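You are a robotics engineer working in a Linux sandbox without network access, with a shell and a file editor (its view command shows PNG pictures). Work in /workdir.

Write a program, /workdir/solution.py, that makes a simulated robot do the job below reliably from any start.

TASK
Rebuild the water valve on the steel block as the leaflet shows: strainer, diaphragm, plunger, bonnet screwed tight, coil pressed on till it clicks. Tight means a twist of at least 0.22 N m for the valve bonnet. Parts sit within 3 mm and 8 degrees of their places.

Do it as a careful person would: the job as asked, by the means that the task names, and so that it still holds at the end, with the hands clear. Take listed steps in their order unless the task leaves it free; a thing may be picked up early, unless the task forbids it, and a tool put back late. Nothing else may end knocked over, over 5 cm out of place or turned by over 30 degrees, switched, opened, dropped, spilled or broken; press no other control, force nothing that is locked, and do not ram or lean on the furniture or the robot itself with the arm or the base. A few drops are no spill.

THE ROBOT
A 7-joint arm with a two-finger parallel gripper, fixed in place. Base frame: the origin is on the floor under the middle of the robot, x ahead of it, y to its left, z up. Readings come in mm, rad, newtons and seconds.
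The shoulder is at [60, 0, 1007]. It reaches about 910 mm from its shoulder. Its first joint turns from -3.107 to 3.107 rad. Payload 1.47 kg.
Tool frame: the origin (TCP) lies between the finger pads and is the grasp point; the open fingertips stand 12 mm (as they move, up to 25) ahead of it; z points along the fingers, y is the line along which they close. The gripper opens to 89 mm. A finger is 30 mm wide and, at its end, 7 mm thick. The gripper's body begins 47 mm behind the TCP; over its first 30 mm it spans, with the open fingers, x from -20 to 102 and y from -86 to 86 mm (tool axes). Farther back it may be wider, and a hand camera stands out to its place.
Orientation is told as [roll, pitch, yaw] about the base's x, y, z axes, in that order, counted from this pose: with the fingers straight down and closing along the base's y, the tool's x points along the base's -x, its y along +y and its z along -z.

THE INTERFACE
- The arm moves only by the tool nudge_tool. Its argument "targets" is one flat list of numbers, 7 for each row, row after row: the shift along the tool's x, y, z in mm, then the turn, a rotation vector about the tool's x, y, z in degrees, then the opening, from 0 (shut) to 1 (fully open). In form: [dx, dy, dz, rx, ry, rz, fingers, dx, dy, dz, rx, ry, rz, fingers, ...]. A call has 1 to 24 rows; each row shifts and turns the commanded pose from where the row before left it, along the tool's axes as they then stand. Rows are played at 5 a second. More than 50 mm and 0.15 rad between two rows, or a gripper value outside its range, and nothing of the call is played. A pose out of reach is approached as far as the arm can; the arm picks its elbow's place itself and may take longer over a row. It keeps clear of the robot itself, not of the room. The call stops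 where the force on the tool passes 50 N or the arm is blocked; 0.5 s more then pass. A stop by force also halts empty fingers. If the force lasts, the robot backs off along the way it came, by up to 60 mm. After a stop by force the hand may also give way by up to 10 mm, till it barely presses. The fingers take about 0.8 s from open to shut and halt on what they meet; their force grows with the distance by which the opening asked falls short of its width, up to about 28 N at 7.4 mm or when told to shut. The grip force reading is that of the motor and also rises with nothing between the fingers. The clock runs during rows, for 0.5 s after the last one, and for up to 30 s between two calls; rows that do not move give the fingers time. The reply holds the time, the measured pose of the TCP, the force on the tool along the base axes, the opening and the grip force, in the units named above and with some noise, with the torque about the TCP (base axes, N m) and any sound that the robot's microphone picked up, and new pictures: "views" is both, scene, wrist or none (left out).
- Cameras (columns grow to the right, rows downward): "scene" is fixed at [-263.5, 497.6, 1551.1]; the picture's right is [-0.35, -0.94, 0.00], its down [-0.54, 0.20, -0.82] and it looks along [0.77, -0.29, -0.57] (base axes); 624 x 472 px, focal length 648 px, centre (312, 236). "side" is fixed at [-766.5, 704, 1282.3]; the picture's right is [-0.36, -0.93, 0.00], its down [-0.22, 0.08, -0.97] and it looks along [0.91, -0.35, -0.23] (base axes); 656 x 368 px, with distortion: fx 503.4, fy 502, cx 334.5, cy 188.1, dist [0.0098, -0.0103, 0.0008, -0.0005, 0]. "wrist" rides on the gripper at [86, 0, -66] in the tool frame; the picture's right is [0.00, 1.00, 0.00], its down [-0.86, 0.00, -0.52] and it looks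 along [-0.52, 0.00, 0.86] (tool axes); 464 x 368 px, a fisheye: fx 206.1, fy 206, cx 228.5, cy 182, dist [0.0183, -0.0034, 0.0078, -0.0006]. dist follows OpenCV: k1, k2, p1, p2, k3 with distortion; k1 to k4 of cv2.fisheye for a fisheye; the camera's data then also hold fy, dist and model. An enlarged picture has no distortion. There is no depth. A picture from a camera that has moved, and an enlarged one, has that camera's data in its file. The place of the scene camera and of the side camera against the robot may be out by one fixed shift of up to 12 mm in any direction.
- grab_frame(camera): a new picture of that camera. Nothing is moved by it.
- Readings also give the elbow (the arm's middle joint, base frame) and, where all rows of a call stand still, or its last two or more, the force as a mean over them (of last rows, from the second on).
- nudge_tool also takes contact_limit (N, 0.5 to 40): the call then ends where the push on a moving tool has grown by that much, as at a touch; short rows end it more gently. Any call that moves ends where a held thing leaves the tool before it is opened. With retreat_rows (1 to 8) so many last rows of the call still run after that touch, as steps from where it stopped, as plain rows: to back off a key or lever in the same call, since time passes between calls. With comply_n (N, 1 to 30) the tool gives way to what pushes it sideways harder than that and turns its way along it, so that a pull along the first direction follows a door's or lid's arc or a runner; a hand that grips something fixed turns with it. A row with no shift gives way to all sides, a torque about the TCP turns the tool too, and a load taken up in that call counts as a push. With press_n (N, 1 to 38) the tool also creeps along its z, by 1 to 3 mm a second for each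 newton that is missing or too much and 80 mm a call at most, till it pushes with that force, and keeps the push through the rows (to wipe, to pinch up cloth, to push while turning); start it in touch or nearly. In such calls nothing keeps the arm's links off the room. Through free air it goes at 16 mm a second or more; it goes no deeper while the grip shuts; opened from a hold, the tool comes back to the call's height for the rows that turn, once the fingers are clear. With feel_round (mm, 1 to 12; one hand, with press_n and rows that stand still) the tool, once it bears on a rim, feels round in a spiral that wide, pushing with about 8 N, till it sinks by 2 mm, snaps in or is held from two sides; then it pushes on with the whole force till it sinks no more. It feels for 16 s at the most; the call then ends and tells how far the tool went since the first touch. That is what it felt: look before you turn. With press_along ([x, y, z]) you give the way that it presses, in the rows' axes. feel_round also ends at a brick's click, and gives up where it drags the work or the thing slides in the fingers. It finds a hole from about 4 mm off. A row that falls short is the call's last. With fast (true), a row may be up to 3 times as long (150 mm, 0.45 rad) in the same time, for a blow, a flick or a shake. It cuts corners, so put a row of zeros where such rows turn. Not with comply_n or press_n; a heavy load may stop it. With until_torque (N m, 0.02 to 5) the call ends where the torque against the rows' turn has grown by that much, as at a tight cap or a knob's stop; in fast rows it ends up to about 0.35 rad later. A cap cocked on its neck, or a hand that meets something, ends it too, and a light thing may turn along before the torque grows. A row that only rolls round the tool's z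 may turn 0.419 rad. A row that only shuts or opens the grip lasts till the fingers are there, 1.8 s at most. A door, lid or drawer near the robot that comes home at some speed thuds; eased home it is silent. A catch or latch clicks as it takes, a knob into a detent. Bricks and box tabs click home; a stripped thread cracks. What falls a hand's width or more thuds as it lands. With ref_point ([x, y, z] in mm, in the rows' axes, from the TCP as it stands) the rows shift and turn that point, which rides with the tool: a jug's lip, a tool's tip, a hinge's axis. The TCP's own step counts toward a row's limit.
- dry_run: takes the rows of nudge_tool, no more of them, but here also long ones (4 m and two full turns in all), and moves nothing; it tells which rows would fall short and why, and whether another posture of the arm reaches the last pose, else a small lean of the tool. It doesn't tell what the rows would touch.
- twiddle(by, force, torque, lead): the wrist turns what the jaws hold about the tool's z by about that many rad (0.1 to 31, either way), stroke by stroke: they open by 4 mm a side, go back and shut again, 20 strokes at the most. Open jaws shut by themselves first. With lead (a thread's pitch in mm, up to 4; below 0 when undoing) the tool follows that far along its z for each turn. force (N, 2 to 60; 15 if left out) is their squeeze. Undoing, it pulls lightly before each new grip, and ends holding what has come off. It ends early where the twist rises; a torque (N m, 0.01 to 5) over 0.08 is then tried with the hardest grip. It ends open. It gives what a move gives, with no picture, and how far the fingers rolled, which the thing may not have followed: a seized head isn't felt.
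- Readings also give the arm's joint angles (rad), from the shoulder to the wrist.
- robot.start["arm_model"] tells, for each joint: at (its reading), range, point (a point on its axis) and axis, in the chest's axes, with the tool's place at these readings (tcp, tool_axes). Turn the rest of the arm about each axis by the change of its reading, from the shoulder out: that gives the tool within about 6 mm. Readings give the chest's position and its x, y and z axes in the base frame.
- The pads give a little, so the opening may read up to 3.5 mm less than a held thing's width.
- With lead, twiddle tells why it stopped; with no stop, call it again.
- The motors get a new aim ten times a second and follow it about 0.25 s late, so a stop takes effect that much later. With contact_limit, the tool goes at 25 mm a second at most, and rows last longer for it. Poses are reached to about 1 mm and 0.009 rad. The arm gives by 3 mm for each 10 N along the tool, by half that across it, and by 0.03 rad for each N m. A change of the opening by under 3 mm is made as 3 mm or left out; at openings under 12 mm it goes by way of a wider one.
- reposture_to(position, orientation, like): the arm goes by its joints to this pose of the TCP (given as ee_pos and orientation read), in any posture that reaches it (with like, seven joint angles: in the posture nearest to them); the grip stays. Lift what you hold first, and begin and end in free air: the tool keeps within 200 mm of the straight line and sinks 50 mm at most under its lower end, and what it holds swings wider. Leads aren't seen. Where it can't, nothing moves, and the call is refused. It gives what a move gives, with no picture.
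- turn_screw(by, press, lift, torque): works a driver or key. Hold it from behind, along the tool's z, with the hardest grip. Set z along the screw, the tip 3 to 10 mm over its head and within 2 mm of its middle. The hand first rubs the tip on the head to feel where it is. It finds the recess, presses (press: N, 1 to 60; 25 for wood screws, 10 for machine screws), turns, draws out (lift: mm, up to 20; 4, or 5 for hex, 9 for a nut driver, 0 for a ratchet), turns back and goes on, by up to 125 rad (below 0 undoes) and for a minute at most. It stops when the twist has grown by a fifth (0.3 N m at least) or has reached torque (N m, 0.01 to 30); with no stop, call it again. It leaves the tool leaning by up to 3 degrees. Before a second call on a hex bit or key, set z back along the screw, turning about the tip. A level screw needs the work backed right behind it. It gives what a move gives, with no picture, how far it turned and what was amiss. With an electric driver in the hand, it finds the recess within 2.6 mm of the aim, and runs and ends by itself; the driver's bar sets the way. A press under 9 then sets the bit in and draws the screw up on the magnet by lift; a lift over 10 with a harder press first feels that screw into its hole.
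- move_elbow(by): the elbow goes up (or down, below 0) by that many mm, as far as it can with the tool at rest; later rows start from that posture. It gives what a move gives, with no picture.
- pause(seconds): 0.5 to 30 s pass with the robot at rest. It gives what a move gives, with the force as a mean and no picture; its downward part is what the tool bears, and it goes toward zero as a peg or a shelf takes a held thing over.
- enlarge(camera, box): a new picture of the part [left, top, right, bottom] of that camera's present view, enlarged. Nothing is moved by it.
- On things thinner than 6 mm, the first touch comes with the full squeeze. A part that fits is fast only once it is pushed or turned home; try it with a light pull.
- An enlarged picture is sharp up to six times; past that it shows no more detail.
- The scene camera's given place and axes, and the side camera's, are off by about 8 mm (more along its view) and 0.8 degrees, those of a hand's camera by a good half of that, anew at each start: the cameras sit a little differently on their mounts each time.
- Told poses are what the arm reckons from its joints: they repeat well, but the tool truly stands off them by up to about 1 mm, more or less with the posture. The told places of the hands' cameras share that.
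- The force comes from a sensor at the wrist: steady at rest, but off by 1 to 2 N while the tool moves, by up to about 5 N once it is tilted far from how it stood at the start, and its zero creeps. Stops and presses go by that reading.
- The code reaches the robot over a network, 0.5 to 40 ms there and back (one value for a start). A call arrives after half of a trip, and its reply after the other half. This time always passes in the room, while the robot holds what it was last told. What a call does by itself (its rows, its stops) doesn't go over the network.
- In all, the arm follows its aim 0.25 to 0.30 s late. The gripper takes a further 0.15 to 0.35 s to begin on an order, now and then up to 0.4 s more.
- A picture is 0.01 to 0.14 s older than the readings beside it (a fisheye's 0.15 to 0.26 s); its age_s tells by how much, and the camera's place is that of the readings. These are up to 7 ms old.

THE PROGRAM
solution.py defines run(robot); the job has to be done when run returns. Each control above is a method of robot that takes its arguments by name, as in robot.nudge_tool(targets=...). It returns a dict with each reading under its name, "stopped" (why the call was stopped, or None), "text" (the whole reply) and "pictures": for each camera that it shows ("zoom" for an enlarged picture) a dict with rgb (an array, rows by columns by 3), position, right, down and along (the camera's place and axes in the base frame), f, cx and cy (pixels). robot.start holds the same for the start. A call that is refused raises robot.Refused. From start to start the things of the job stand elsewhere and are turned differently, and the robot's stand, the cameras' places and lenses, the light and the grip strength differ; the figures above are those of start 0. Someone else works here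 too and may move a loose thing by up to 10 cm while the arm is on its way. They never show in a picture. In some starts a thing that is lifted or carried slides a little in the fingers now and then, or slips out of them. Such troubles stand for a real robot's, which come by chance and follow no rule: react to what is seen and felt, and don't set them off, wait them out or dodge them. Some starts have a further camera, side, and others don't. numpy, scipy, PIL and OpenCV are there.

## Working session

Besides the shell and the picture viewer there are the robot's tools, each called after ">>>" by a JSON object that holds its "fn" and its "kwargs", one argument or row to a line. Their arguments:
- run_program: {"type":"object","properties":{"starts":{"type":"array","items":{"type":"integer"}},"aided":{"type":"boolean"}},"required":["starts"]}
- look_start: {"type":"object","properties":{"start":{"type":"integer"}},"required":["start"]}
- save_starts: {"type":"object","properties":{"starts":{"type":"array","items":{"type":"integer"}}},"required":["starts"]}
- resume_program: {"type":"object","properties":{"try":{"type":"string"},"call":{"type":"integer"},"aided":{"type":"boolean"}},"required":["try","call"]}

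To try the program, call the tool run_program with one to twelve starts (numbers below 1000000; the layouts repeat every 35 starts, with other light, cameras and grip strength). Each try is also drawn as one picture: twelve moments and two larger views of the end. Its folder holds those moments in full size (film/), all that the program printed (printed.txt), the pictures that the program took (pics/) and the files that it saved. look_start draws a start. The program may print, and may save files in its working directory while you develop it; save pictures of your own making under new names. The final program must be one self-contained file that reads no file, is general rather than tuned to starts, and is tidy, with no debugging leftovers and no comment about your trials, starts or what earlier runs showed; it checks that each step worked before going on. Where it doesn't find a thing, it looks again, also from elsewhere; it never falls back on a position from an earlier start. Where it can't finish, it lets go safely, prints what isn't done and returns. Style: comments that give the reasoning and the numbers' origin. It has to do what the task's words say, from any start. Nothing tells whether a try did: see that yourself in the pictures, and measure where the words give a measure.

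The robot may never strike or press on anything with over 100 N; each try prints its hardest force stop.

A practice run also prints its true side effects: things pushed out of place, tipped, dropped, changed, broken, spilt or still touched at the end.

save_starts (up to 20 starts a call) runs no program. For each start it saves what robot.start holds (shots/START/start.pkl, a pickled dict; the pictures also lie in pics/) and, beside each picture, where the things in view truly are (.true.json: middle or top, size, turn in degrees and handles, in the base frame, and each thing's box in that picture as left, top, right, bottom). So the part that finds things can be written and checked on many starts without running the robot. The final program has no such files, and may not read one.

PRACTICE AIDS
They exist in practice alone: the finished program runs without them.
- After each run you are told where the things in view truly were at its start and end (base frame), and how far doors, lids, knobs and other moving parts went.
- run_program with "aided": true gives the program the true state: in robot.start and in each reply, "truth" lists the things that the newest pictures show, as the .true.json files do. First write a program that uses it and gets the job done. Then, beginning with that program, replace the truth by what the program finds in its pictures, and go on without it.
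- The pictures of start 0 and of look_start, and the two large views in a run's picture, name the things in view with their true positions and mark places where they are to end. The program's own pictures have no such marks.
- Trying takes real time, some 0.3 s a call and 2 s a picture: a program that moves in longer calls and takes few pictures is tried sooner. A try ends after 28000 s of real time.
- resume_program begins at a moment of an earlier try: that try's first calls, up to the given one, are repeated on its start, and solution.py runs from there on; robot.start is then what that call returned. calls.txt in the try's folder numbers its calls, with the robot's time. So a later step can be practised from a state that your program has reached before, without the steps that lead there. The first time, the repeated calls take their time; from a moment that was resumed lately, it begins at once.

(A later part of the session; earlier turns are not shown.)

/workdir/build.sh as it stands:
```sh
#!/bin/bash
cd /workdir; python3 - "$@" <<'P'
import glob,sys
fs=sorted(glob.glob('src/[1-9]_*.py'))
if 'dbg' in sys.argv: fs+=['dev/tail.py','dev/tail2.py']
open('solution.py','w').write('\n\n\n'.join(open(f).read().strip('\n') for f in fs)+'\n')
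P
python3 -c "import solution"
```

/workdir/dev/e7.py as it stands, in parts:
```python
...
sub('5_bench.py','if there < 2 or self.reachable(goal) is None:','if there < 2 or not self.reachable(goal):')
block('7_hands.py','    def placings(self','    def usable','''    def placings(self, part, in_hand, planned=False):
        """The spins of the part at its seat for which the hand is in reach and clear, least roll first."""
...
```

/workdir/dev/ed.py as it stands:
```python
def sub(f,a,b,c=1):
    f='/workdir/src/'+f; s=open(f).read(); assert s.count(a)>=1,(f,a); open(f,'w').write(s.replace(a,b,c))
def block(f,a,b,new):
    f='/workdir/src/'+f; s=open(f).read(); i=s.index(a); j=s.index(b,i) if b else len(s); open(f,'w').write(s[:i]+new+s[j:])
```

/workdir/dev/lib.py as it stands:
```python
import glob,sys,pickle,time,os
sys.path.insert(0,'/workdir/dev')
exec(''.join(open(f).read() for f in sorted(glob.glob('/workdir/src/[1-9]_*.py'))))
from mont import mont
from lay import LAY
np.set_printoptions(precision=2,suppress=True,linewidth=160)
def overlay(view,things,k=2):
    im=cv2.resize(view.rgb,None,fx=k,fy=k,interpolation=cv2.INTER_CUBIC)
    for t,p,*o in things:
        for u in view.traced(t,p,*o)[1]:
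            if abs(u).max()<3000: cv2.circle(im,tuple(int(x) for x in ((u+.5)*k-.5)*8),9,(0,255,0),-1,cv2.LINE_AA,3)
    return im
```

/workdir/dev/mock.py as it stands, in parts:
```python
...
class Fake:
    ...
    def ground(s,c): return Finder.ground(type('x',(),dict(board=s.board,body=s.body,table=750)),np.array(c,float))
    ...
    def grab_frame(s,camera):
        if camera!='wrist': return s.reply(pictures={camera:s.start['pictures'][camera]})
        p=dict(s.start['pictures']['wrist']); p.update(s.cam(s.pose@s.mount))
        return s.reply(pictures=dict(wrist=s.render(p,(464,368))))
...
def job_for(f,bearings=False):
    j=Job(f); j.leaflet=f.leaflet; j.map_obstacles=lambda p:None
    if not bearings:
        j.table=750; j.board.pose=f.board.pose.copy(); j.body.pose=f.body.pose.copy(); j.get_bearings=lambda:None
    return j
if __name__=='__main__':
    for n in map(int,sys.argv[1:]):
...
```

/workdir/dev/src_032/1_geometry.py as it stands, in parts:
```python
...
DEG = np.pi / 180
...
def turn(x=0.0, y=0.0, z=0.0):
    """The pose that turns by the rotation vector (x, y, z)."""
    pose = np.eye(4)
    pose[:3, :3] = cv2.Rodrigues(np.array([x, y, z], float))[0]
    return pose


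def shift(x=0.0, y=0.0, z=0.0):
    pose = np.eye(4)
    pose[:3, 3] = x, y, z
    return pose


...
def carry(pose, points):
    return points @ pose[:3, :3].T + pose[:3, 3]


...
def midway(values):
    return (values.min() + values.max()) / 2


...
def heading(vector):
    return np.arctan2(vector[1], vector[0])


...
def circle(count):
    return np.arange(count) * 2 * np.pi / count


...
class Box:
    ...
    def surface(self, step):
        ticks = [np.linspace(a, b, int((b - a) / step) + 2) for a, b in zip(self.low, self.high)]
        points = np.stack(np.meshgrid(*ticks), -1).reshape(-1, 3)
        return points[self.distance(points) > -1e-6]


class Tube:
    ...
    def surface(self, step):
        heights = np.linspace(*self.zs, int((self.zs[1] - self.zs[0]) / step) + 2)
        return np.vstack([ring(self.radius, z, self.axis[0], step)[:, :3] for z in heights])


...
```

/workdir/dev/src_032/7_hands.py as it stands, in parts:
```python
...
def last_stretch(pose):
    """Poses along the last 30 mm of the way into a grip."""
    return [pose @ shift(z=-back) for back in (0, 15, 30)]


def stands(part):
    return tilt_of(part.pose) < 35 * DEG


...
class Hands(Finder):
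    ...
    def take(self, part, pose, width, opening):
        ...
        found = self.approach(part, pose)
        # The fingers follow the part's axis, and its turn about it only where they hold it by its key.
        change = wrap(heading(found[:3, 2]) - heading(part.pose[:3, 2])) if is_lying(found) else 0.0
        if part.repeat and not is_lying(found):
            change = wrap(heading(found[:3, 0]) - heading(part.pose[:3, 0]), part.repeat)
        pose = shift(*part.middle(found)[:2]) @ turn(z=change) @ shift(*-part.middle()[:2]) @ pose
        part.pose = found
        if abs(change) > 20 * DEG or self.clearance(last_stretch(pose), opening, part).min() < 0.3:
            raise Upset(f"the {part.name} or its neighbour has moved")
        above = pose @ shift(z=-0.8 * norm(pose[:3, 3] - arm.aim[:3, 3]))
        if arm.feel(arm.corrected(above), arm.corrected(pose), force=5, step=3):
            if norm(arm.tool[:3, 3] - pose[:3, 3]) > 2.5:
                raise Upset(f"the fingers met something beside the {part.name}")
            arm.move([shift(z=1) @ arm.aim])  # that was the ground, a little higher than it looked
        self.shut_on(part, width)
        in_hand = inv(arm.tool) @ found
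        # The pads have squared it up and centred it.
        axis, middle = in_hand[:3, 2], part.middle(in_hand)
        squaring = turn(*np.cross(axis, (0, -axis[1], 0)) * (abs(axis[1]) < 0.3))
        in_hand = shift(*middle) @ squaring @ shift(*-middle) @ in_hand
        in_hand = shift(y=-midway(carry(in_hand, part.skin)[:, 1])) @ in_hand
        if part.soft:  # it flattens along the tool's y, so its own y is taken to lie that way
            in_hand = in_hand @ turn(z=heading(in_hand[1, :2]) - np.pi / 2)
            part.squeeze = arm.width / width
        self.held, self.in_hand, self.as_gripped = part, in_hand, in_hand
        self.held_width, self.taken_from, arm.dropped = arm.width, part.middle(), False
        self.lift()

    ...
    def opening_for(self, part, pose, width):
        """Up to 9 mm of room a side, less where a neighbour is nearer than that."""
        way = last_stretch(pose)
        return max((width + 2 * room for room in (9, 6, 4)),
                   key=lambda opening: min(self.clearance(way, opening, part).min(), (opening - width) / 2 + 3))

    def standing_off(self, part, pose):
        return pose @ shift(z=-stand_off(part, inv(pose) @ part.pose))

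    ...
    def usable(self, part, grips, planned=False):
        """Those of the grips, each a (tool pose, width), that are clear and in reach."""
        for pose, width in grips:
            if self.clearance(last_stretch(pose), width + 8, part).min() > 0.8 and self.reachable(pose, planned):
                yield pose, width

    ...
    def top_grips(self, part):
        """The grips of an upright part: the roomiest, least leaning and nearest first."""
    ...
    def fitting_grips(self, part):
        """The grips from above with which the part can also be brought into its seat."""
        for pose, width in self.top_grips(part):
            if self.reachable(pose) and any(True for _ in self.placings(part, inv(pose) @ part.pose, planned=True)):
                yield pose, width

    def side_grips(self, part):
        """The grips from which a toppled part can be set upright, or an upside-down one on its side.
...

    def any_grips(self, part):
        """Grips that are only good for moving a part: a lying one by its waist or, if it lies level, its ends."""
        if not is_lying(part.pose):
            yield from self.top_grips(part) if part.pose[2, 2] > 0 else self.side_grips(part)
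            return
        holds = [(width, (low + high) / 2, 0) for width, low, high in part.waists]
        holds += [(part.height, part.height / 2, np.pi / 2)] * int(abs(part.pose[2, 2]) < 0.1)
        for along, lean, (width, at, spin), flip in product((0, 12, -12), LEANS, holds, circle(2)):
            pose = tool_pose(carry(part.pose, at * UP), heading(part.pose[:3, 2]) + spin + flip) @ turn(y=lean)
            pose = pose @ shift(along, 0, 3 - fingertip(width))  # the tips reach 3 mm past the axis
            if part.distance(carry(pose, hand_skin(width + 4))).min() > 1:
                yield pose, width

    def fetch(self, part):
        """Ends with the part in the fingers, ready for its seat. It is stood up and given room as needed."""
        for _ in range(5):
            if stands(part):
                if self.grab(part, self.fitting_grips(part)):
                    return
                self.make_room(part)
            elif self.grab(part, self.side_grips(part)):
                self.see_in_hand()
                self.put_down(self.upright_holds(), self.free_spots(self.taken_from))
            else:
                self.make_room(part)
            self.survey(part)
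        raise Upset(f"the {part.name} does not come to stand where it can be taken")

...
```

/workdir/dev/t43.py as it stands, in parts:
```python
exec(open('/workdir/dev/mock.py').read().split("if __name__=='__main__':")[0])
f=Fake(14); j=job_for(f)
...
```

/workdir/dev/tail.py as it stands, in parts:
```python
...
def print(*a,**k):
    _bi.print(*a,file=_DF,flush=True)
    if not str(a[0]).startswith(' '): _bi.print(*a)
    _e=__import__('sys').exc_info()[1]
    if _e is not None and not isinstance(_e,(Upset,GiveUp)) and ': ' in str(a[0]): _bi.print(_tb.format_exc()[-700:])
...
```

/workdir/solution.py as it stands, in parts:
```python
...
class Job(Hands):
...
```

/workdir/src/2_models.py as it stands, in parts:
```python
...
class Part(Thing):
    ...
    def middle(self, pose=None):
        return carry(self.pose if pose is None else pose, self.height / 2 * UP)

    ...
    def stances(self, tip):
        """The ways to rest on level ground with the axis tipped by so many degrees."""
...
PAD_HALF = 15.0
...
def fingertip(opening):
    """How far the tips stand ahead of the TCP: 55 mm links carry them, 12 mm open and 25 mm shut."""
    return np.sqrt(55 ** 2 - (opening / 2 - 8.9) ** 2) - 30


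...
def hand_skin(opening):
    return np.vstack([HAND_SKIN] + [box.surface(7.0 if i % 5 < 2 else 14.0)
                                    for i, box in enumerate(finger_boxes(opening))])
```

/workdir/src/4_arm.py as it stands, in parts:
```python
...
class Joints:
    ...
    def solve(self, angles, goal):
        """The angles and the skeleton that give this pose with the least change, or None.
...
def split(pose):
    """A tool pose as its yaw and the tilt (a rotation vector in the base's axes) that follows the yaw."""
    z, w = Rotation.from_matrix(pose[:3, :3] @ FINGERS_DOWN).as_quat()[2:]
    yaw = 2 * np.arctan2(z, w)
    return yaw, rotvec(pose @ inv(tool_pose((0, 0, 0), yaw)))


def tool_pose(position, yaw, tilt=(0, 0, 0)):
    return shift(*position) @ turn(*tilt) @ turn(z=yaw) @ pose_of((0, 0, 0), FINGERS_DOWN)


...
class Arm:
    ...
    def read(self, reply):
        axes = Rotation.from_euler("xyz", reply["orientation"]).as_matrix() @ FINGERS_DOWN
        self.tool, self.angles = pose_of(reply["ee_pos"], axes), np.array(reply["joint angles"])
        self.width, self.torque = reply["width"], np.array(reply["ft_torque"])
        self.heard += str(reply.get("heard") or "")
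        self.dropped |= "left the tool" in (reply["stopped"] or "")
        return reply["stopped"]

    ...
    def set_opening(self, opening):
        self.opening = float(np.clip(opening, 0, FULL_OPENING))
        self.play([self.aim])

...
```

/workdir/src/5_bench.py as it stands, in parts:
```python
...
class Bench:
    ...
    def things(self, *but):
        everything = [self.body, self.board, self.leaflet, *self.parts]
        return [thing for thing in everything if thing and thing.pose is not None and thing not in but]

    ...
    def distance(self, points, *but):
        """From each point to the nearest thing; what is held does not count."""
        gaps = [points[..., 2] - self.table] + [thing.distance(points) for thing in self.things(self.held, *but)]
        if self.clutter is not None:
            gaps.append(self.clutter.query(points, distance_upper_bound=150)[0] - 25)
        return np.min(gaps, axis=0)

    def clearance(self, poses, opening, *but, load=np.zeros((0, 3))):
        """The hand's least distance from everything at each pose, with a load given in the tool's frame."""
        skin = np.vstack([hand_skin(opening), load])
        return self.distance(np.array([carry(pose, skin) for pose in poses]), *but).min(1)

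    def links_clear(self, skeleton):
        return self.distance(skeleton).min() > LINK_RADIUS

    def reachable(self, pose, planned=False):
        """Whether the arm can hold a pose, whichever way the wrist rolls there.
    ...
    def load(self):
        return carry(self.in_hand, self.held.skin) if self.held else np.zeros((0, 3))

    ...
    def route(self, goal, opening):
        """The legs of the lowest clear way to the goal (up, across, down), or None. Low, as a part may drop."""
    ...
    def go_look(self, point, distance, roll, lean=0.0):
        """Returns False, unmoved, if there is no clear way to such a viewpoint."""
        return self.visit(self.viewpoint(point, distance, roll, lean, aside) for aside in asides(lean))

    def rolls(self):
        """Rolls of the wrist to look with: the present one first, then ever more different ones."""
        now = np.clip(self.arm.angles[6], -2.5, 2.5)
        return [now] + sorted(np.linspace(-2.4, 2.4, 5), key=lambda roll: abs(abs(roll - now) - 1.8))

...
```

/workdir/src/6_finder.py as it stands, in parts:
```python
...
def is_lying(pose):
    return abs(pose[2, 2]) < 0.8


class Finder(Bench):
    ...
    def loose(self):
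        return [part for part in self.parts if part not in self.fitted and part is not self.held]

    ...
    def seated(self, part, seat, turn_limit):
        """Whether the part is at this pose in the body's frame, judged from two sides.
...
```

```bash
cd /workdir/dev && cat > t51.py <<'E'
# planning coverage: is there a grip for a part that fell and rolled, often against something?
exec(open('/workdir/dev/mock.py').read().split("if __name__=='__main__':")[0])
def sample(n,k,seed):
    rng=np.random.default_rng([n,k,seed]); f=Fake(n); j=job_for(f)
    if f.leaflet is None: return None
    for i,(p,q) in enumerate(zip(j.parts,f.parts)):
        p.pose=q.pose
        if i<k: p.pose=q.pose=j.body.pose@p.seat; j.fitted.append(p); f.seated.append(q)
    p=j.parts[k]; a,b=p.middle(),(j.body.pose@p.seat)[:3,3]; obst=j.things(p)
    def place(c,st): return shift(*c[:2],j.ground(c))@st
    def gap(pose):
        sk=carry(pose,p.skin); sk[:,2]=np.maximum(sk[:,2],j.ground(p.middle(pose))+1.5)
        d=[t.distance(sk).min() for t in obst]; return min(d),obst[int(np.argmin(d))].name
    for _ in range(200):
        c=a+(b-a)*rng.uniform(0,1)+rng.normal(0,45,3); tip=rng.choice([0,*p.tips,*p.tips])
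        st=p.stances(tip); st=turn(z=rng.uniform(0,6.3))@st[rng.integers(len(st))]
        if gap(place(c,st))[0]<0.5: continue
        hit=''
        if rng.random()<.7:
            w=carry(turn(z=rng.uniform(0,6.3)),np.array([1.,0,0])); g=j.ground(c)
            for _ in range(130):
                d,nm=gap(shift(*(c+w)[:2],g)@st)
                if d<.3: hit=nm; break
                if j.ground(c+w)!=g: break
                c=c+w
        p.pose=f.parts[k].pose=place(c,st)
        if norm(c[:2])>330: return f,j,p,tip,hit
def first(j,p,grips):
    for pose,w in j.usable(p,grips):
        if j.route(j.standing_off(p,pose),j.opening_for(p,pose,w)): return pose,w
def verdict(f,j,p):
    j.arm.set_opening(88.7); any(j.go_look(np.r_[p.middle()[:2],750],280,r) for r in j.rolls())
    if first(j,p,j.fitting_grips(p) if stands(p) else j.side_grips(p)): return 'direct'
    if first(j,p,j.any_grips(p)): return 'move'
    near=[o for o in j.loose() if o is not p and norm(o.middle()-p.middle())<90 and first(j,o,j.any_grips(o))]
    if near:
        for o in near: o.pose=None
        if first(j,p,j.any_grips(p)) or first(j,p,j.side_grips(p)): return 'neighbour'
    return 'NONE'
if __name__=='__main__':
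  for seed in map(int,sys.argv[1:]):
    for n in LAY:
        for k in range(5):
            s=sample(n,k,seed)
            if s:
                f,j,p,tip,hit=s; t=time.time(); v=verdict(f,j,p)
                print(v,p.name,tip,(hit or '-').replace(' ','_'),f'g{j.ground(p.middle())-750:.0f}',n,k,seed,f'r{norm(p.middle()[:2]):.0f} {time.time()-t:.0f}s',flush=True)
E
export OMP_NUM_THREADS=1; (timeout 550 python3 t51.py 0 1 2 > /tmp/cA.txt 2>&1 & timeout 550 python3 t51.py 3 4 5 > /tmp/cB.txt 2>&1; wait); cat /tmp/c[AB].txt | grep -v FAKE | awk '{print $1}' | sort | uniq -c; grep -h NONE /tmp/c[AB].txt | sort -k2,4 | head -70
```

```text
    114 NONE
    286 direct
     98 move
     12 neighbour
NONE bonnet 0 - g0 4 3 1 r688 8s
NONE bonnet 0 board g8 10 3 1 r582 2s
NONE bonnet 113 - g0 21 3 5 r981 1s
NONE bonnet 113 - g0 34 3 0 r673 1s
NONE bonnet 113 - g0 34 3 1 r886 1s
NONE bonnet 113 - g13 29 3 2 r682 0s
NONE bonnet 113 - g13 4 3 3 r797 1s
NONE bonnet 113 - g8 21 3 0 r562 0s
NONE bonnet 113 - g8 4 3 0 r588 0s
NONE bonnet 113 board g0 4 3 4 r562 1s
NONE bonnet 113 board g8 10 3 2 r556 1s
NONE bonnet 113 board g8 4 3 5 r602 2s
NONE bonnet 113 valve_body g0 21 3 2 r762 0s
NONE bonnet 113 valve_body g0 9 3 3 r447 0s
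NONE bonnet 113 valve_body g13 23 3 1 r769 0s
NONE bonnet 113 valve_body g13 32 3 4 r614 2s
NONE bonnet 90 - g0 10 3 0 r766 1s
NONE bonnet 90 - g0 21 3 3 r669 6s
NONE bonnet 90 - g8 10 3 4 r577 1s
NONE bonnet 90 - g8 10 3 5 r568 2s
NONE bonnet 90 board g0 21 3 4 r664 1s
NONE bonnet 90 board g8 32 3 5 r553 4s
NONE bonnet 90 valve_body g0 21 3 1 r668 2s
NONE bonnet 90 valve_body g13 32 3 3 r600 25s
NONE coil 0 board g0 29 4 2 r618 1s
NONE coil 0 board g8 10 4 2 r582 1s
NONE coil 0 board g8 10 4 5 r559 1s
NONE coil 0 board g8 32 4 5 r547 1s
NONE coil 0 valve_body g0 18 4 2 r644 0s
NONE coil 0 valve_body g0 18 4 5 r660 0s
NONE coil 0 valve_body g0 9 4 0 r596 0s
NONE coil 180 - g0 10 4 3 r584 6s
NONE coil 180 - g0 4 4 4 r588 32s
NONE coil 180 - g8 4 4 0 r556 78s
NONE coil 180 board g8 4 4 5 r563 22s
NONE coil 90 - g0 12 4 3 r499 1s
NONE coil 90 - g0 8 4 5 r742 1s
NONE coil 90 - g13 32 4 4 r660 13s
NONE coil 90 - g13 4 4 3 r650 5s
NONE coil 90 board g0 21 4 3 r543 3s
NONE coil 90 board g0 21 4 5 r607 11s
NONE coil 90 board g8 10 4 0 r652 1s
NONE coil 90 board g8 21 4 2 r610 2s
NONE coil 90 leaflet g0 32 4 0 r699 1s
NONE coil 90 valve_body g0 21 4 0 r648 1s
NONE coil 90 valve_body g0 32 4 3 r640 1s
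NONE coil 90 valve_body g16 4 4 1 r676 2s
NONE diaphragm 0 - g13 32 1 0 r609 2s
NONE diaphragm 0 valve_body g16 21 1 5 r766 1s
NONE diaphragm 110 - g0 18 1 3 r596 2s
NONE diaphragm 110 - g0 32 1 2 r778 1s
NONE diaphragm 110 - g0 32 1 5 r543 1s
NONE diaphragm 110 - g13 23 1 4 r685 1s
NONE diaphragm 110 - g13 8 1 2 r692 1s
NONE diaphragm 110 bonnet g8 32 1 1 r546 3s
NONE diaphragm 110 valve_body g13 21 1 2 r666 1s
NONE diaphragm 180 - g0 29 1 2 r872 5s
NONE diaphragm 180 - g16 4 1 0 r690 11s
NONE diaphragm 180 - g8 10 1 5 r558 6s
NONE diaphragm 180 board g0 10 1 4 r651 5s
NONE diaphragm 180 board g0 21 1 0 r654 3s
NONE diaphragm 180 board g8 10 1 1 r578 6s
NONE diaphragm 180 coil g8 10 1 3 r520 13s
NONE diaphragm 180 valve_body g0 24 1 0 r592 7s
NONE diaphragm 180 valve_body g13 32 1 4 r742 10s
NONE diaphragm 180 valve_body g13 4 1 2 r782 40s
NONE diaphragm 180 valve_body g13 4 1 3 r654 60s
NONE plunger 0 - g8 32 2 0 r566 4s
NONE plunger 0 board g8 32 2 2 r539 3s
NONE plunger 0 valve_body g16 18 2 4 r720 1s
```

```bash
cd /workdir/dev && cat /tmp/c[AB].txt | grep -v FAKE | awk '{n[$6]++; if($1=="NONE")b[$6]++} END{for(k in n) printf "%s:%d/%d ",k,b[k],n[k]; print ""}'; cat > t52.py <<'E'
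from t51 import *
def why(n,k,seed):
    f,j,p,tip,hit=sample(n,k,seed); j.arm.set_opening(88.7); ok=any(j.go_look(np.r_[p.middle()[:2],750],280,r) for r in j.rolls())
    m=p.middle(); print(n,k,seed,p.name,tip,hit,'look',ok,'mid',m,'leaflet',j.leaflet.distance(carry(p.pose,p.skin)).min().round(),'q',j.arm.angles)
    for nm,g in (('direct',j.top_grips(p) if stands(p) else j.side_grips(p)),('any',j.any_grips(p))):
        g=list(g); cl=[(x,w) for x,w in g if j.clearance(last_stretch(x),w+8,p).min()>.8]
        ik=[(x,w) for x,w in cl if j.arm.joints.solve(j.arm.angles,x)]; lk=[(x,w) for x,w in ik if j.links_clear(j.arm.joints.solve(j.arm.angles,x)[1])]
        re=[(x,w) for x,w in lk if j.reachable(x)]; ro=[1 for x,w in re[:10] if j.route(j.standing_off(p,x),w+8)]
        print('   ',nm,len(g),'clear',len(cl),'ik',len(ik),'links',len(lk),'reach',len(re),'route',len(ro))
if __name__=='__main__':
    a=list(map(int,sys.argv[1:]))
    for i in range(0,len(a),3): why(*a[i:i+3])
E
python3 t52.py 4 3 1 32 2 0 10 3 4 21 3 0 34 3 0 12 4 3 8 4 5 18 1 3 8 1 2 29 4 2 18 4 2 2>&1 | grep -v FAKE
```

```text
4:22/30 8:3/30 9:6/30 10:18/30 12:3/30 13:1/30 14:0/30 18:4/30 21:22/30 23:3/30 24:4/30 25:0/30 28:2/30 29:5/30 31:0/30 32:18/30 34:3/30 
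4 3 1 bonnet 0  look True mid [575.39 377.8  778.  ] leaflet 183.0 q [-2.44 -0.72  3.11  1.03  0.02  1.39  2.19]
    direct 67 clear 67 ik 57 links 57 reach 11 route 0
    any 67 clear 67 ik 57 links 57 reach 11 route 0
32 2 0 plunger 0  look True mid [521.84 218.09 772.  ] leaflet 194.0 q [ 3.44 -0.24 -3.03  1.76 -0.03  1.14 -2.52]
    direct 126 clear 126 ik 126 links 126 reach 0 route 0
    any 126 clear 126 ik 126 links 126 reach 0 route 0
10 3 4 bonnet 90  look True mid [543.12 195.83 780.7 ] leaflet 101.0 q [ 3.37 -0.28 -3.01  1.71 -0.04  1.15 -2.51]
    direct 79 clear 17 ik 17 links 17 reach 0 route 0
    any 62 clear 62 ik 62 links 62 reach 0 route 0
21 3 0 bonnet 113  look True mid [535.95 169.2  775.38] leaflet 182.0 q [ 3.33 -0.22 -3.01  1.78 -0.03  1.13 -2.52]
    direct 6 clear 0 ik 0 links 0 reach 0 route 0
    any 12 clear 10 ik 10 links 10 reach 0 route 0
34 3 0 bonnet 113  look True mid [636.2  218.64 767.38] leaflet 141.0 q [ 0.4   0.65 -0.    1.15  0.    1.34  2.53]
    direct 6 clear 0 ik 0 links 0 reach 0 route 0
    any 12 clear 0 ik 0 links 0 reach 0 route 0
12 4 3 coil 90  look True mid [494.51  65.03 765.99] leaflet 4.0 q [ 0.56 -0.23 -0.39  2.29 -0.1   1.07  0.08]
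    direct 93 clear 51 ik 51 links 51 reach 0 route 0
    any 60 clear 0 ik 0 links 0 reach 0 route 0
8 4 5 coil 90  look True mid [720.16 179.31 765.87] leaflet 54.0 q [ 0.28  0.79 -0.13  0.91  0.09  1.44 -1.29]
    direct 93 clear 0 ik 0 links 0 reach 0 route 0
    any 42 clear 0 ik 0 links 0 reach 0 route 0
18 1 3 diaphragm 110  look True mid [523.15 284.8  760.92] leaflet 111.0 q [ 0.56  0.36 -0.06  1.6   0.02  1.19 -2.55]
    direct 27 clear 0 ik 0 links 0 reach 0 route 0
    any 52 clear 0 ik 0 links 0 reach 0 route 0
8 1 2 diaphragm 110  look True mid [638.97 266.18 773.92] leaflet 155.0 q [ 0.39  0.76  0.01  0.96 -0.01  1.42 -2.49]
    direct 27 clear 0 ik 0 links 0 reach 0 route 0
    any 52 clear 0 ik 0 links 0 reach 0 route 0
29 4 2 coil 0 board look True mid [544.47 292.49 764.  ] leaflet 192.0 q [ 0.49  0.44  0.12  1.48 -0.05  1.22  2.57]
    direct 0 clear 0 ik 0 links 0 reach 0 route 0
    any 0 clear 0 ik 0 links 0 reach 0 route 0
18 4 2 coil 0 valve body look True mid [554.03 327.9  764.  ] leaflet 149.0 q [ 0.57  0.55 -0.04  1.32  0.02  1.28 -2.55]
    direct 0 clear 0 ik 0 links 0 reach 0 route 0
    any 0 clear 0 ik 0 links 0 reach 0 route 0
```

```bash
cd /workdir/dev && cat > t53.py <<'E'
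import pickle,glob,numpy as np,gc
np.set_printoptions(precision=2,suppress=True,linewidth=160)
Q={}
for r in sorted(glob.glob('/workdir/runs/0[23][0-9]_*/log.pkl')):
    n=r.split('/')[3]
    if n<'026': continue
    L=pickle.load(open(r,'rb')); q=np.array([l['q'] for l in L]); del L; gc.collect(); Q[n]=q
    if len(q):
        i=np.abs(q[:,2]).argmax()
        if abs(q[i,2])>.85: print(n,i,q[i])
pickle.dump(Q,open('/tmp/Q.pkl','wb')); print(len(Q))
E
python3 t53.py; python3 - <<'E'
import pickle,numpy as np
np.set_printoptions(precision=2,suppress=True)
for n in (4,10,21,32,0):
    s=pickle.load(open(f'/workdir/shots/{n}/start.pkl','rb')); print(n,np.array(s['joint angles']),s['ee_pos'],np.array(s['arm_model']['range'])[[0,2,6]].ravel())
E
```

```text
026_start17 106 [-0.64  0.19  0.9   2.29 -0.26  0.3  -1.14]
027_start18 56 [ 0.13 -0.25  0.92  2.8  -0.12  0.36  1.17]
027_start21 87 [-0.78 -0.18  1.32  2.38  0.24  0.82  1.86]
027_start22 123 [-0.96 -0.22  1.34  2.62  0.38  0.61  1.64]
027_start24 95 [-0.47 -0.21  0.97  2.69  0.32  0.59 -0.37]
027_start28 60 [-0.03 -0.09  0.89  2.4   0.09  0.8   0.79]
030_start103 103 [-0.48 -0.05  1.09  2.68 -0.95  0.28  1.62]
030_start44 115 [ 2.04  0.41 -1.09  2.    0.42  0.98  1.52]
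033_start73 74 [ 1.38  0.19 -0.88  1.91  0.16  1.11  2.11]
033_start97 119 [-0.61 -0.16  1.21  2.73  0.03  0.23  0.51]
50
4 [-1.69 -1.11  0.81  2.13  0.75  1.87  2.15] [383.9, -54.7, 1075.3] [-3.05  3.05 -3.05  3.05 -3.05  3.05]
10 [ 1.33 -0.81 -1.04  2.   -0.68  1.62 -2.71] [455.9, -68.5, 1057.6] [-3.05  3.05 -3.05  3.05 -3.05  3.05]
21 [ 1.4  -0.79 -1.03  2.08 -0.65  1.55 -2.59] [453.8, -13.1, 1040.6] [-3.05  3.05 -3.05  3.05 -3.05  3.05]
32 [ 1.48 -0.71 -1.1   2.06 -0.63  1.48 -2.57] [472.6, 12.8, 1029.0] [-3.05  3.05 -3.05  3.05 -3.05  3.05]
0 [ 0.62 -0.07  0.    1.86  0.    1.35 -2.52] [435.2, 265.6, 1058.4] [-3.05  3.05 -3.05  3.05 -3.05  3.05]
```

```bash
cd /workdir && grep -c "\] make_room" runs/0{26,27,30,32,33}*/dbg.txt | grep -v ":0"; cd dev; sed -i 's/    j.arm.set_opening(88.7); any(j.go_look/    j.arm.set_opening(88.7); j.arm.raise_elbow(); any(j.go_look/' t51.py; sed -i 's/j.arm.set_opening(88.7); ok=any/j.arm.set_opening(88.7); j.arm.raise_elbow(); ok=any/' t52.py; grep -h -B8 "\] make_room" ../runs/0{26,27,30,32,33}*/dbg.txt | grep -E "take|see_in_hand|put_down" | cut -c1-200
```

```text
runs/027_start22/dbg.txt:1
runs/027_start25/dbg.txt:1
runs/027_start28/dbg.txt:1
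runs/030_start103/dbg.txt:2
runs/032_start13/dbg.txt:1
runs/032_start2/dbg.txt:1
runs/032_start3/dbg.txt:1
  [318s pic 78 cpu 0.6] take bonnet w14.7 tilt 9 q7 2.29
  [318s pic 79 cpu 0.3] see_in_hand [0.53, 0.53, 0.53] w14.7 in_hand [-45.07  -0.08   0.31] sl122.5 seat [109.87  55.15   3.65] err [1.15 0.53 0.4 ] y47.8/71.0 t113.7/114 TH[-20.48   0.64  15.93]
  [336s pic 79 cpu 1.7] put_down tilt 9
  [230s pic 66 cpu 1.1] take bonnet w14.8 tilt 0 q7 2.84
  [230s pic 67 cpu 0.3] see_in_hand [0.67, 0.7, 0.73] w14.8 in_hand [-47.68  -0.88   6.4 ] sl113.5 seat [-174.52 -160.76    3.1 ] err [ 0.4  -1.38 -1.53] y66.8/-57.0 t113.4/114 TH[-23.06   0.04  16.05
  [248s pic 67 cpu 1.9] put_down tilt 0
  [68s pic 21 cpu 0.5] take strainer w17.6 tilt 0 q7 -1.47
  [68s pic 22 cpu 0.3] see_in_hand [0.6, 0.65, 0.65] w17.6 in_hand [ 6.24  0.17 21.99] sl-89.3 seat [ 157.98 -240.68   -6.99] err [-0.54 -0.08 -2.14] y20.1/20.0 t89.4/90 TH[-7.17  0.69 19.68]
  [85s pic 22 cpu 1.0] put_down tilt 0
  [348s pic 96 cpu 1.4] take coil w31.6 tilt 24 q7 2.36
  [348s pic 97 cpu 0.3] see_in_hand [0.78, 0.78, 0.78] w31.6 in_hand [-5.73  0.65 36.25] sl24.2 seat [ 251.87 -159.79  -42.06] err [-1.28  0.1  -0.54] y-166.3/-167.0 t0.2/0 TH[ 3.54  0.64 24.47]
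  [365s pic 97 cpu 1.6] put_down tilt 24
  [390s pic 103 cpu 0.8] take bonnet w14.8 tilt 24 q7 1.62
  [390s pic 104 cpu 0.3] see_in_hand [0.7, 0.75, 0.75] w14.8 in_hand [38.36 -0.22 23.07] sl-88.3 seat [ 198.6  -111.79    1.5 ] err [-1.38  0.23 -0.41] y56.5/-117.0 t112.4/113 TH[11.82  0.   22.45]
  [408s pic 104 cpu 1.2] put_down tilt 24
  [184s pic 45 cpu 1.2] take strainer w4.0 tilt 0 q7 2.66
  [184s pic 46 cpu 0.3] see_in_hand [0.66, 0.61, 0.59] w4.0 in_hand [ 4.17  0.32 41.21] sl-0.4 seat [251.19 201.35 -16.05] err [ 0.46  0.43 -1.4 ] y69.8/70.0 t1.0/0 TH[ 4.66  0.77 26.51]
  [210s pic 46 cpu 12.2] put_down tilt 0
  [290s pic 65 cpu 0.8] take plunger w9.6 tilt 0 q7 -1.79
  [290s pic 66 cpu 0.3] see_in_hand [0.82, 0.78, 0.81] w9.6 in_hand [13.77  0.22 21.15] sl-89.4 seat [-246.89   54.56  -26.3 ] err [0.45 0.27 0.2 ] y26.4/-150.0 t89.3/90 TH[-0.24 -0.15 21.2 ]
  [305s pic 66 cpu 1.3] put_down tilt 0
  [202s pic 56 cpu 0.9] take bonnet w56.0 tilt 0 q7 2.34
  [202s pic 57 cpu 0.3] see_in_hand [0.68, 0.66, 0.67] w56.0 in_hand [ 0.27 28.12 18.51] sl-145.2 seat [161.18 122.22  -1.42] err [ 0.   -1.4   1.01] y-122.7/63.0 t91.6/90 TH[-1.38  0.76 20.1 ]
  [218s pic 57 cpu 1.4] put_down tilt 0
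```

```bash
cd /workdir/dev && python3 - <<'E'
from ed import *
block('7_hands.py','    def any_grips','    def fetch','''    def any_grips(self, part):
        """Grips that are only good for moving a part: all in which the pads meet it squarely, the best first."""
        skin = carry(part.pose, np.vstack([solid.surface(1.5) for solid in part.solids]))
        spins = heading(part.pose[:3, 2]) + circle(4) if is_lying(part.pose) else heading(part.pose[:3, 0]) + circle(8)
        reach, options = part.size // 4 * 4, []
        for spin, lean in product(spins, np.array([0, 12, -12, 24, -24, 40, -40]) * DEG):
            frame = tool_pose(part.middle(), spin) @ turn(y=lean)
            points = carry(inv(frame), skin)
            for along, depth in product(np.arange(-reach - 8, reach + 9, 4), np.arange(-reach, reach, 2)):
                bite, centre, width = square_hold(points - (along, 0, depth))
                if bite > 2:
                    tips = frame @ shift(along, centre, depth)
                    ends = np.array(list(product((-15, -5, 5, 15), np.outer((-1, 1), width / 2 + np.r_[4, 11]).flat, [0])))
                    gap = self.distance(carry(tips, ends), part).min()
                    # Room counts as much as a firm hold; then an upright hand, a central hold and a narrow one.
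                    worth = min(bite, 6) + min(gap, 4) - abs(lean) / DEG / 10 - abs(along) / 8 - width / 15
                    options += [(worth, tips @ shift(z=-fingertip(width)), width)] * int(gap > 0.8)
        for _, pose, width in sorted(options, key=lambda entry: -entry[0]):
            if part.distance(carry(pose, hand_skin(width + 4))).min() > 1:
                yield pose, width

''')
sub('7_hands.py','''def stands(part):''','''def on_pads(points):
    """How far each point lies inside the pads' edges. The points are counted from the fingertips' middle."""
    return np.minimum(PAD_HALF - np.abs(points[:, 0]), -points[:, 2])


def square_hold(points):
    """How the pads would meet these points: how far inside their edges, about which y, and how far apart.

    The first is 0 unless they touch at places that face each other within 14 degrees, well inside their friction.
    """
    points = points[on_pads(points) > -1]
    if len(points) < 8:
        return 0, 0, 0
    y = points[:, 1]
    left, right = points[y < y.min() + 0.4], points[y > y.max() - 0.4]
    facing = norm((left.mean(0) - right.mean(0))[::2]) < 0.25 * np.ptp(y) and np.ptp(y) > 3.5
    return facing * min(on_pads(left).max(), on_pads(right).max()), midway(y), np.ptp(y)


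def stands(part):''')
sub('7_hands.py','''        in_hand = shift(y=-midway(carry(in_hand, part.skin)[:, 1])) @ in_hand
''','''        points = carry(shift(z=-fingertip(width)) @ in_hand, part.skin)
        in_hand = shift(y=-midway(points[on_pads(points) > -2, 1])) @ in_hand
''')
E
grep -h NONE /tmp/c[AB].txt | awk '{print $6,$7,$8}' > /tmp/none.txt
cat > t54.py <<'E'
from t51 import *
for l in open(sys.argv[1]).read().split('\n')[int(sys.argv[2])::2]:
    if not l: continue
    n,k,seed=map(int,l.split()); f,j,p,tip,hit=sample(n,k,seed); t=time.time(); v=verdict(f,j,p)
    print(v,p.name,tip,(hit or '-').replace(' ','_'),f'g{j.ground(p.middle())-750:.0f}',n,k,seed,f'r{norm(p.middle()[:2]):.0f} {time.time()-t:.0f}s',flush=True)
E
export OMP_NUM_THREADS=1; (timeout 560 python3 t54.py /tmp/none.txt 0 > /tmp/dA.txt 2>&1 & timeout 560 python3 t54.py /tmp/none.txt 1 > /tmp/dB.txt 2>&1; wait); cat /tmp/d[AB].txt | grep -v FAKE | awk '{print $1}' | sort | uniq -c; grep -h NONE /tmp/d[AB].txt | sort -k2,4; cat /tmp/d[AB].txt | grep -v FAKE | awk '{print $NF}' | sort -n | tail -8 | tr '\n' ' '
```

```text
      8 NONE
     45 direct
     60 move
      1 neighbour
NONE bonnet 113 - g0 21 3 5 r981 25s
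NONE coil 90 - g0 12 4 3 r499 7s
NONE diaphragm 0 valve_body g16 21 1 5 r766 3s
NONE diaphragm 110 - g0 32 1 2 r778 5s
NONE diaphragm 110 - g13 8 1 2 r692 1s
NONE plunger 90 - g0 9 2 0 r675 1s
NONE plunger 90 board g0 23 2 2 r598 1s
NONE plunger 90 valve_body g16 8 2 1 r767 2s
5s 5s 5s 7s 12s 14s 25s 25s 
```

```bash
cd /workdir/dev && python3 - <<'E'
s=open('t52.py').read()
s=s.replace("    for nm,g in","    print('    gaps',{t.name:round(float(t.distance(carry(p.pose,p.skin)).min())) for t in j.things(p) if t.distance(carry(p.pose,p.skin)).min()<30},'in body',carry(inv(j.body.pose),m),'axis',(inv(j.body.pose)@p.pose)[:3,2],'in board',carry(inv(j.board.pose),m),(inv(j.board.pose)@p.pose)[:3,2])\n    for nm,g in")
open('t52.py','w').write(s)
E
python3 t52.py 12 4 3 32 1 2 8 1 2 9 2 0 23 2 2 8 2 1 21 1 5 2>&1 | grep -v FAKE
```

```text
12 4 3 coil 90  look True mid [494.51  65.03 765.99] leaflet 4.0 q [-0.15 -0.22  0.28  2.29  0.07  1.07 -0.06]
    gaps {'leaflet': 4} in body [289.3  -90.7   15.99] axis [ 0.4  -0.92  0.  ] in board [-49.51 214.97  15.99] [0.99 0.15 0.  ]
    direct 93 clear 51 ik 51 links 51 reach 0 route 0
    any 496 clear 7 ik 7 links 7 reach 0 route 0
32 1 2 diaphragm 110  look True mid [715.1  306.88 760.92] leaflet 258.0 q [ 0.36  0.78  0.09  0.94 -0.07  1.43 -2.5 ]
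    gaps {} in body [ -64.1  -128.88   10.92] axis [ 0.42 -0.84 -0.34] in board [-268.13 -114.22   10.92] [ 0.4  -0.85 -0.34]
    direct 27 clear 27 ik 0 links 0 reach 0 route 0
    any 476 clear 476 ik 0 links 0 reach 0 route 0
8 1 2 diaphragm 110  look True mid [638.97 266.18 773.92] leaflet 155.0 q [ 0.41  0.77 -0.01  0.96  0.01  1.42 -2.54]
    gaps {'valve body': 0} in body [-0.98 37.22 23.92] axis [-0.86 -0.37 -0.34] in board [-189.22   38.74   23.92] [ 0.32  0.88 -0.34]
    direct 27 clear 0 ik 0 links 0 reach 0 route 0
    any 0 clear 0 ik 0 links 0 reach 0 route 0
9 2 0 plunger 90  look True mid [500.01 453.9  755.  ] leaflet 5.0 q [ 0.88  0.65 -0.21  1.16  0.13  1.34 -2.  ]
    gaps {'board': 23, 'leaflet': 5} in body [-137.85   97.81    5.  ] axis [-0.05  1.    0.  ] in board [ 115.65 -100.39    5.  ] [-0.98  0.2   0.  ]
    direct 4 clear 0 ik 0 links 0 reach 0 route 0
    any 28 clear 4 ik 4 links 4 reach 0 route 0
23 2 2 plunger 90 board look True mid [507.54 315.3  755.  ] leaflet 141.0 q [ 0.49  0.37  0.1   1.58 -0.04  1.19 -2.51]
    gaps {'valve body': 28, 'board': 1} in body [-92.92 -87.3    5.  ] axis [-0.93  0.36  0.  ] in board [-111.08  -27.24    5.  ] [ 0.47 -0.88  0.  ]
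    direct 4 clear 0 ik 0 links 0 reach 0 route 0
    any 14 clear 0 ik 0 links 0 reach 0 route 0
8 2 1 plunger 90 valve body look True mid [710.35 290.05 770.7 ] leaflet 172.0 q [ 0.4   0.8  -0.02  0.9   0.01  1.44 -2.54]
    gaps {'valve body': 0, 'diaphragm': 21} in body [ 54.5  -13.64  20.7 ] axis [ 0.96 -0.28  0.  ] in board [-264.25   32.85   20.7 ] [-0.86 -0.51  0.  ]
    direct 4 clear 0 ik 0 links 0 reach 0 route 0
    any 98 clear 0 ik 0 links 0 reach 0 route 0
21 1 5 diaphragm 0 valve body look True mid [741.71 189.73 775.45] leaflet 203.0 q [ 0.2   0.77  0.07  0.95 -0.05  1.42 -2.51]
    gaps {'valve body': 0} in body [ 47.89 -17.05  25.45] axis [0. 0. 1.] in board [-239.57  -46.52   25.45] [0. 0. 1.]
    direct 0 clear 0 ik 0 links 0 reach 0 route 0
    any 94 clear 0 ik 0 links 0 reach 0 route 0
```

```bash
cd /workdir/dev && python3 - <<'E'
from ed import *
block('7_hands.py','    def any_grips','    def fetch','''    def any_grips(self, part):
        """Grips that are only good for moving a part: all in which the pads meet it squarely, the best first."""
        skin = carry(part.pose, np.vstack([solid.surface(1.5) for solid in part.solids]))
        spins = heading(part.pose[:3, 2]) + circle(4) if is_lying(part.pose) else heading(part.pose[:3, 0]) + circle(8)
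        tilts = [(0, lean) for lean in (0, 12, -12, 24, -24, 40, -40)] + [(10, 0), (-10, 0)]
        reach, options = part.size // 4 * 4, []
        for spin, tilt in product(spins, tilts):
            frame = tool_pose(part.middle(), spin) @ turn(*np.radians(tilt))
            points = carry(inv(frame), skin)
            for along, depth in product(np.arange(-reach - 8, reach + 9, 4), np.arange(-reach, reach, 2)):
                bite, centre, width = square_hold(points - (along, 0, depth))
                if bite > 2:
                    tips = frame @ shift(along, centre, depth)
                    gap = self.distance(carry(tips, tip_edges(width + 8)), part).min()
                    # Room counts as much as a firm hold; then come an upright hand, a central hold and a narrow one.
                    worth = min(bite, 6) + min(gap, 4) - np.abs(tilt) @ (0.4, 0.1) - abs(along) / 8 - width / 15
                    if gap > 0.8:
                        options.append((worth, tips @ shift(z=-fingertip(width)), width))
        for _, pose, width in sorted(options, key=lambda entry: -entry[0]):
            if part.distance(carry(pose, hand_skin(width + 4))).min() > 1:
                yield pose, width

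''')
sub('7_hands.py','''def on_pads(points):''','''def tip_edges(opening):
    """Points on the two pads' ends, counted from the fingertips' middle."""
    return np.array([(x, side * (opening / 2 + y), 0) for x in (-15, -5, 5, 15) for side in (-1, 1) for y in (0, 7)])


def on_pads(points):''')
E
cd .. && awk 'length>120' src/*.py; ./build.sh dbg; grep -n -E " 26[0-9]\.| 27[0-9]\." runs/033_start95/calls.txt | head -20; cd dev; python3 t52.py 32 1 2 | tail -1
```

```text
182:182 263.0 s nudge_tool
183:183 264.7 s nudge_tool
184:184 265.9 s nudge_tool
185:185 268.9 s nudge_tool
186:186 272.7 s nudge_tool
187:187 272.7 s enlarge
188:188 273.5 s enlarge
    any 604 clear 604 ik 64 links 64 reach 64 route 10
```

```bash
cd /workdir && python3 - <<'E' > dev/hook_resume.py
import pickle
m=pickle.load(open('/workdir/shots/25/start.pkl','rb'))['arm_model']
print(f'''
_run2=run; _gb=Job.get_bearings
def _g(self):
    _gb(self)
    for p in self.parts[:3]: p.pose=self.body.pose@p.seat; self.fitted.append(p)
    self.lost_at=np.array([480.,380,750])
Job.get_bearings=_g
def run(robot):
    robot.start.setdefault('arm_model',{m!r})
    robot.start['pictures']=dict(wrist=robot.grab_frame(camera='wrist')['pictures']['wrist'],scene=robot.grab_frame(camera='scene')['pictures']['scene'])
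    _run2(robot)
''')
E
cat dev/hook_resume.py >> solution.py; python3 -c "import solution"
```

```text
(no output)
```

>>> {"fn": "resume_program", "kwargs": {
  "try": "033_start95",
  "call": 186,
  "aided": true
}}

```text
start 95: the program ran to its end; ended at 781 s after 293 calls; force stops 0; side effects: none; picture: runs/034_start95/film.png
truly, at the start (base frame, mm): water valve body middle [311.0, 561.0, 778.0], turned 74.0 degrees; inlet strainer middle [339.0, 407.0, 771.0], turned -96.0 degrees; valve diaphragm middle [333.0, 357.0, 768.0], turned -50.0 degrees; valve plunger middle [343.0, 314.0, 772.0], turned -32.0 degrees; valve bonnet middle [402.0, 363.0, 781.0], turned -137.0 degrees; solenoid coil middle [339.0, 262.0, 773.0], turned -126.0 degrees; valve parts board middle [366.0, 342.0, 757.0], turned -96.0 degrees; water valve leaflet middle [618.0, 525.0, 883.0], turned -86.0 degrees
truly, at the end (base frame, mm): water valve body middle [312.0, 561.0, 778.0], turned 73.0 degrees; inlet strainer middle [299.0, 521.0, 805.0], turned -107.0 degrees; valve diaphragm middle [318.0, 580.0, 804.0], turned -66.0 degrees; valve plunger middle [318.0, 581.0, 821.0], turned -34.0 degrees; valve bonnet middle [318.0, 580.0, 821.0], turned -10.0 degrees; solenoid coil middle [315.0, 581.0, 830.0], turned 73.0 degrees; valve parts board middle [366.0, 342.0, 757.0], turned -96.0 degrees; water valve leaflet middle [618.0, 525.0, 883.0], turned -86.0 degrees
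The valve is rebuilt.
real 715.2043280601501 robot 780.8
```

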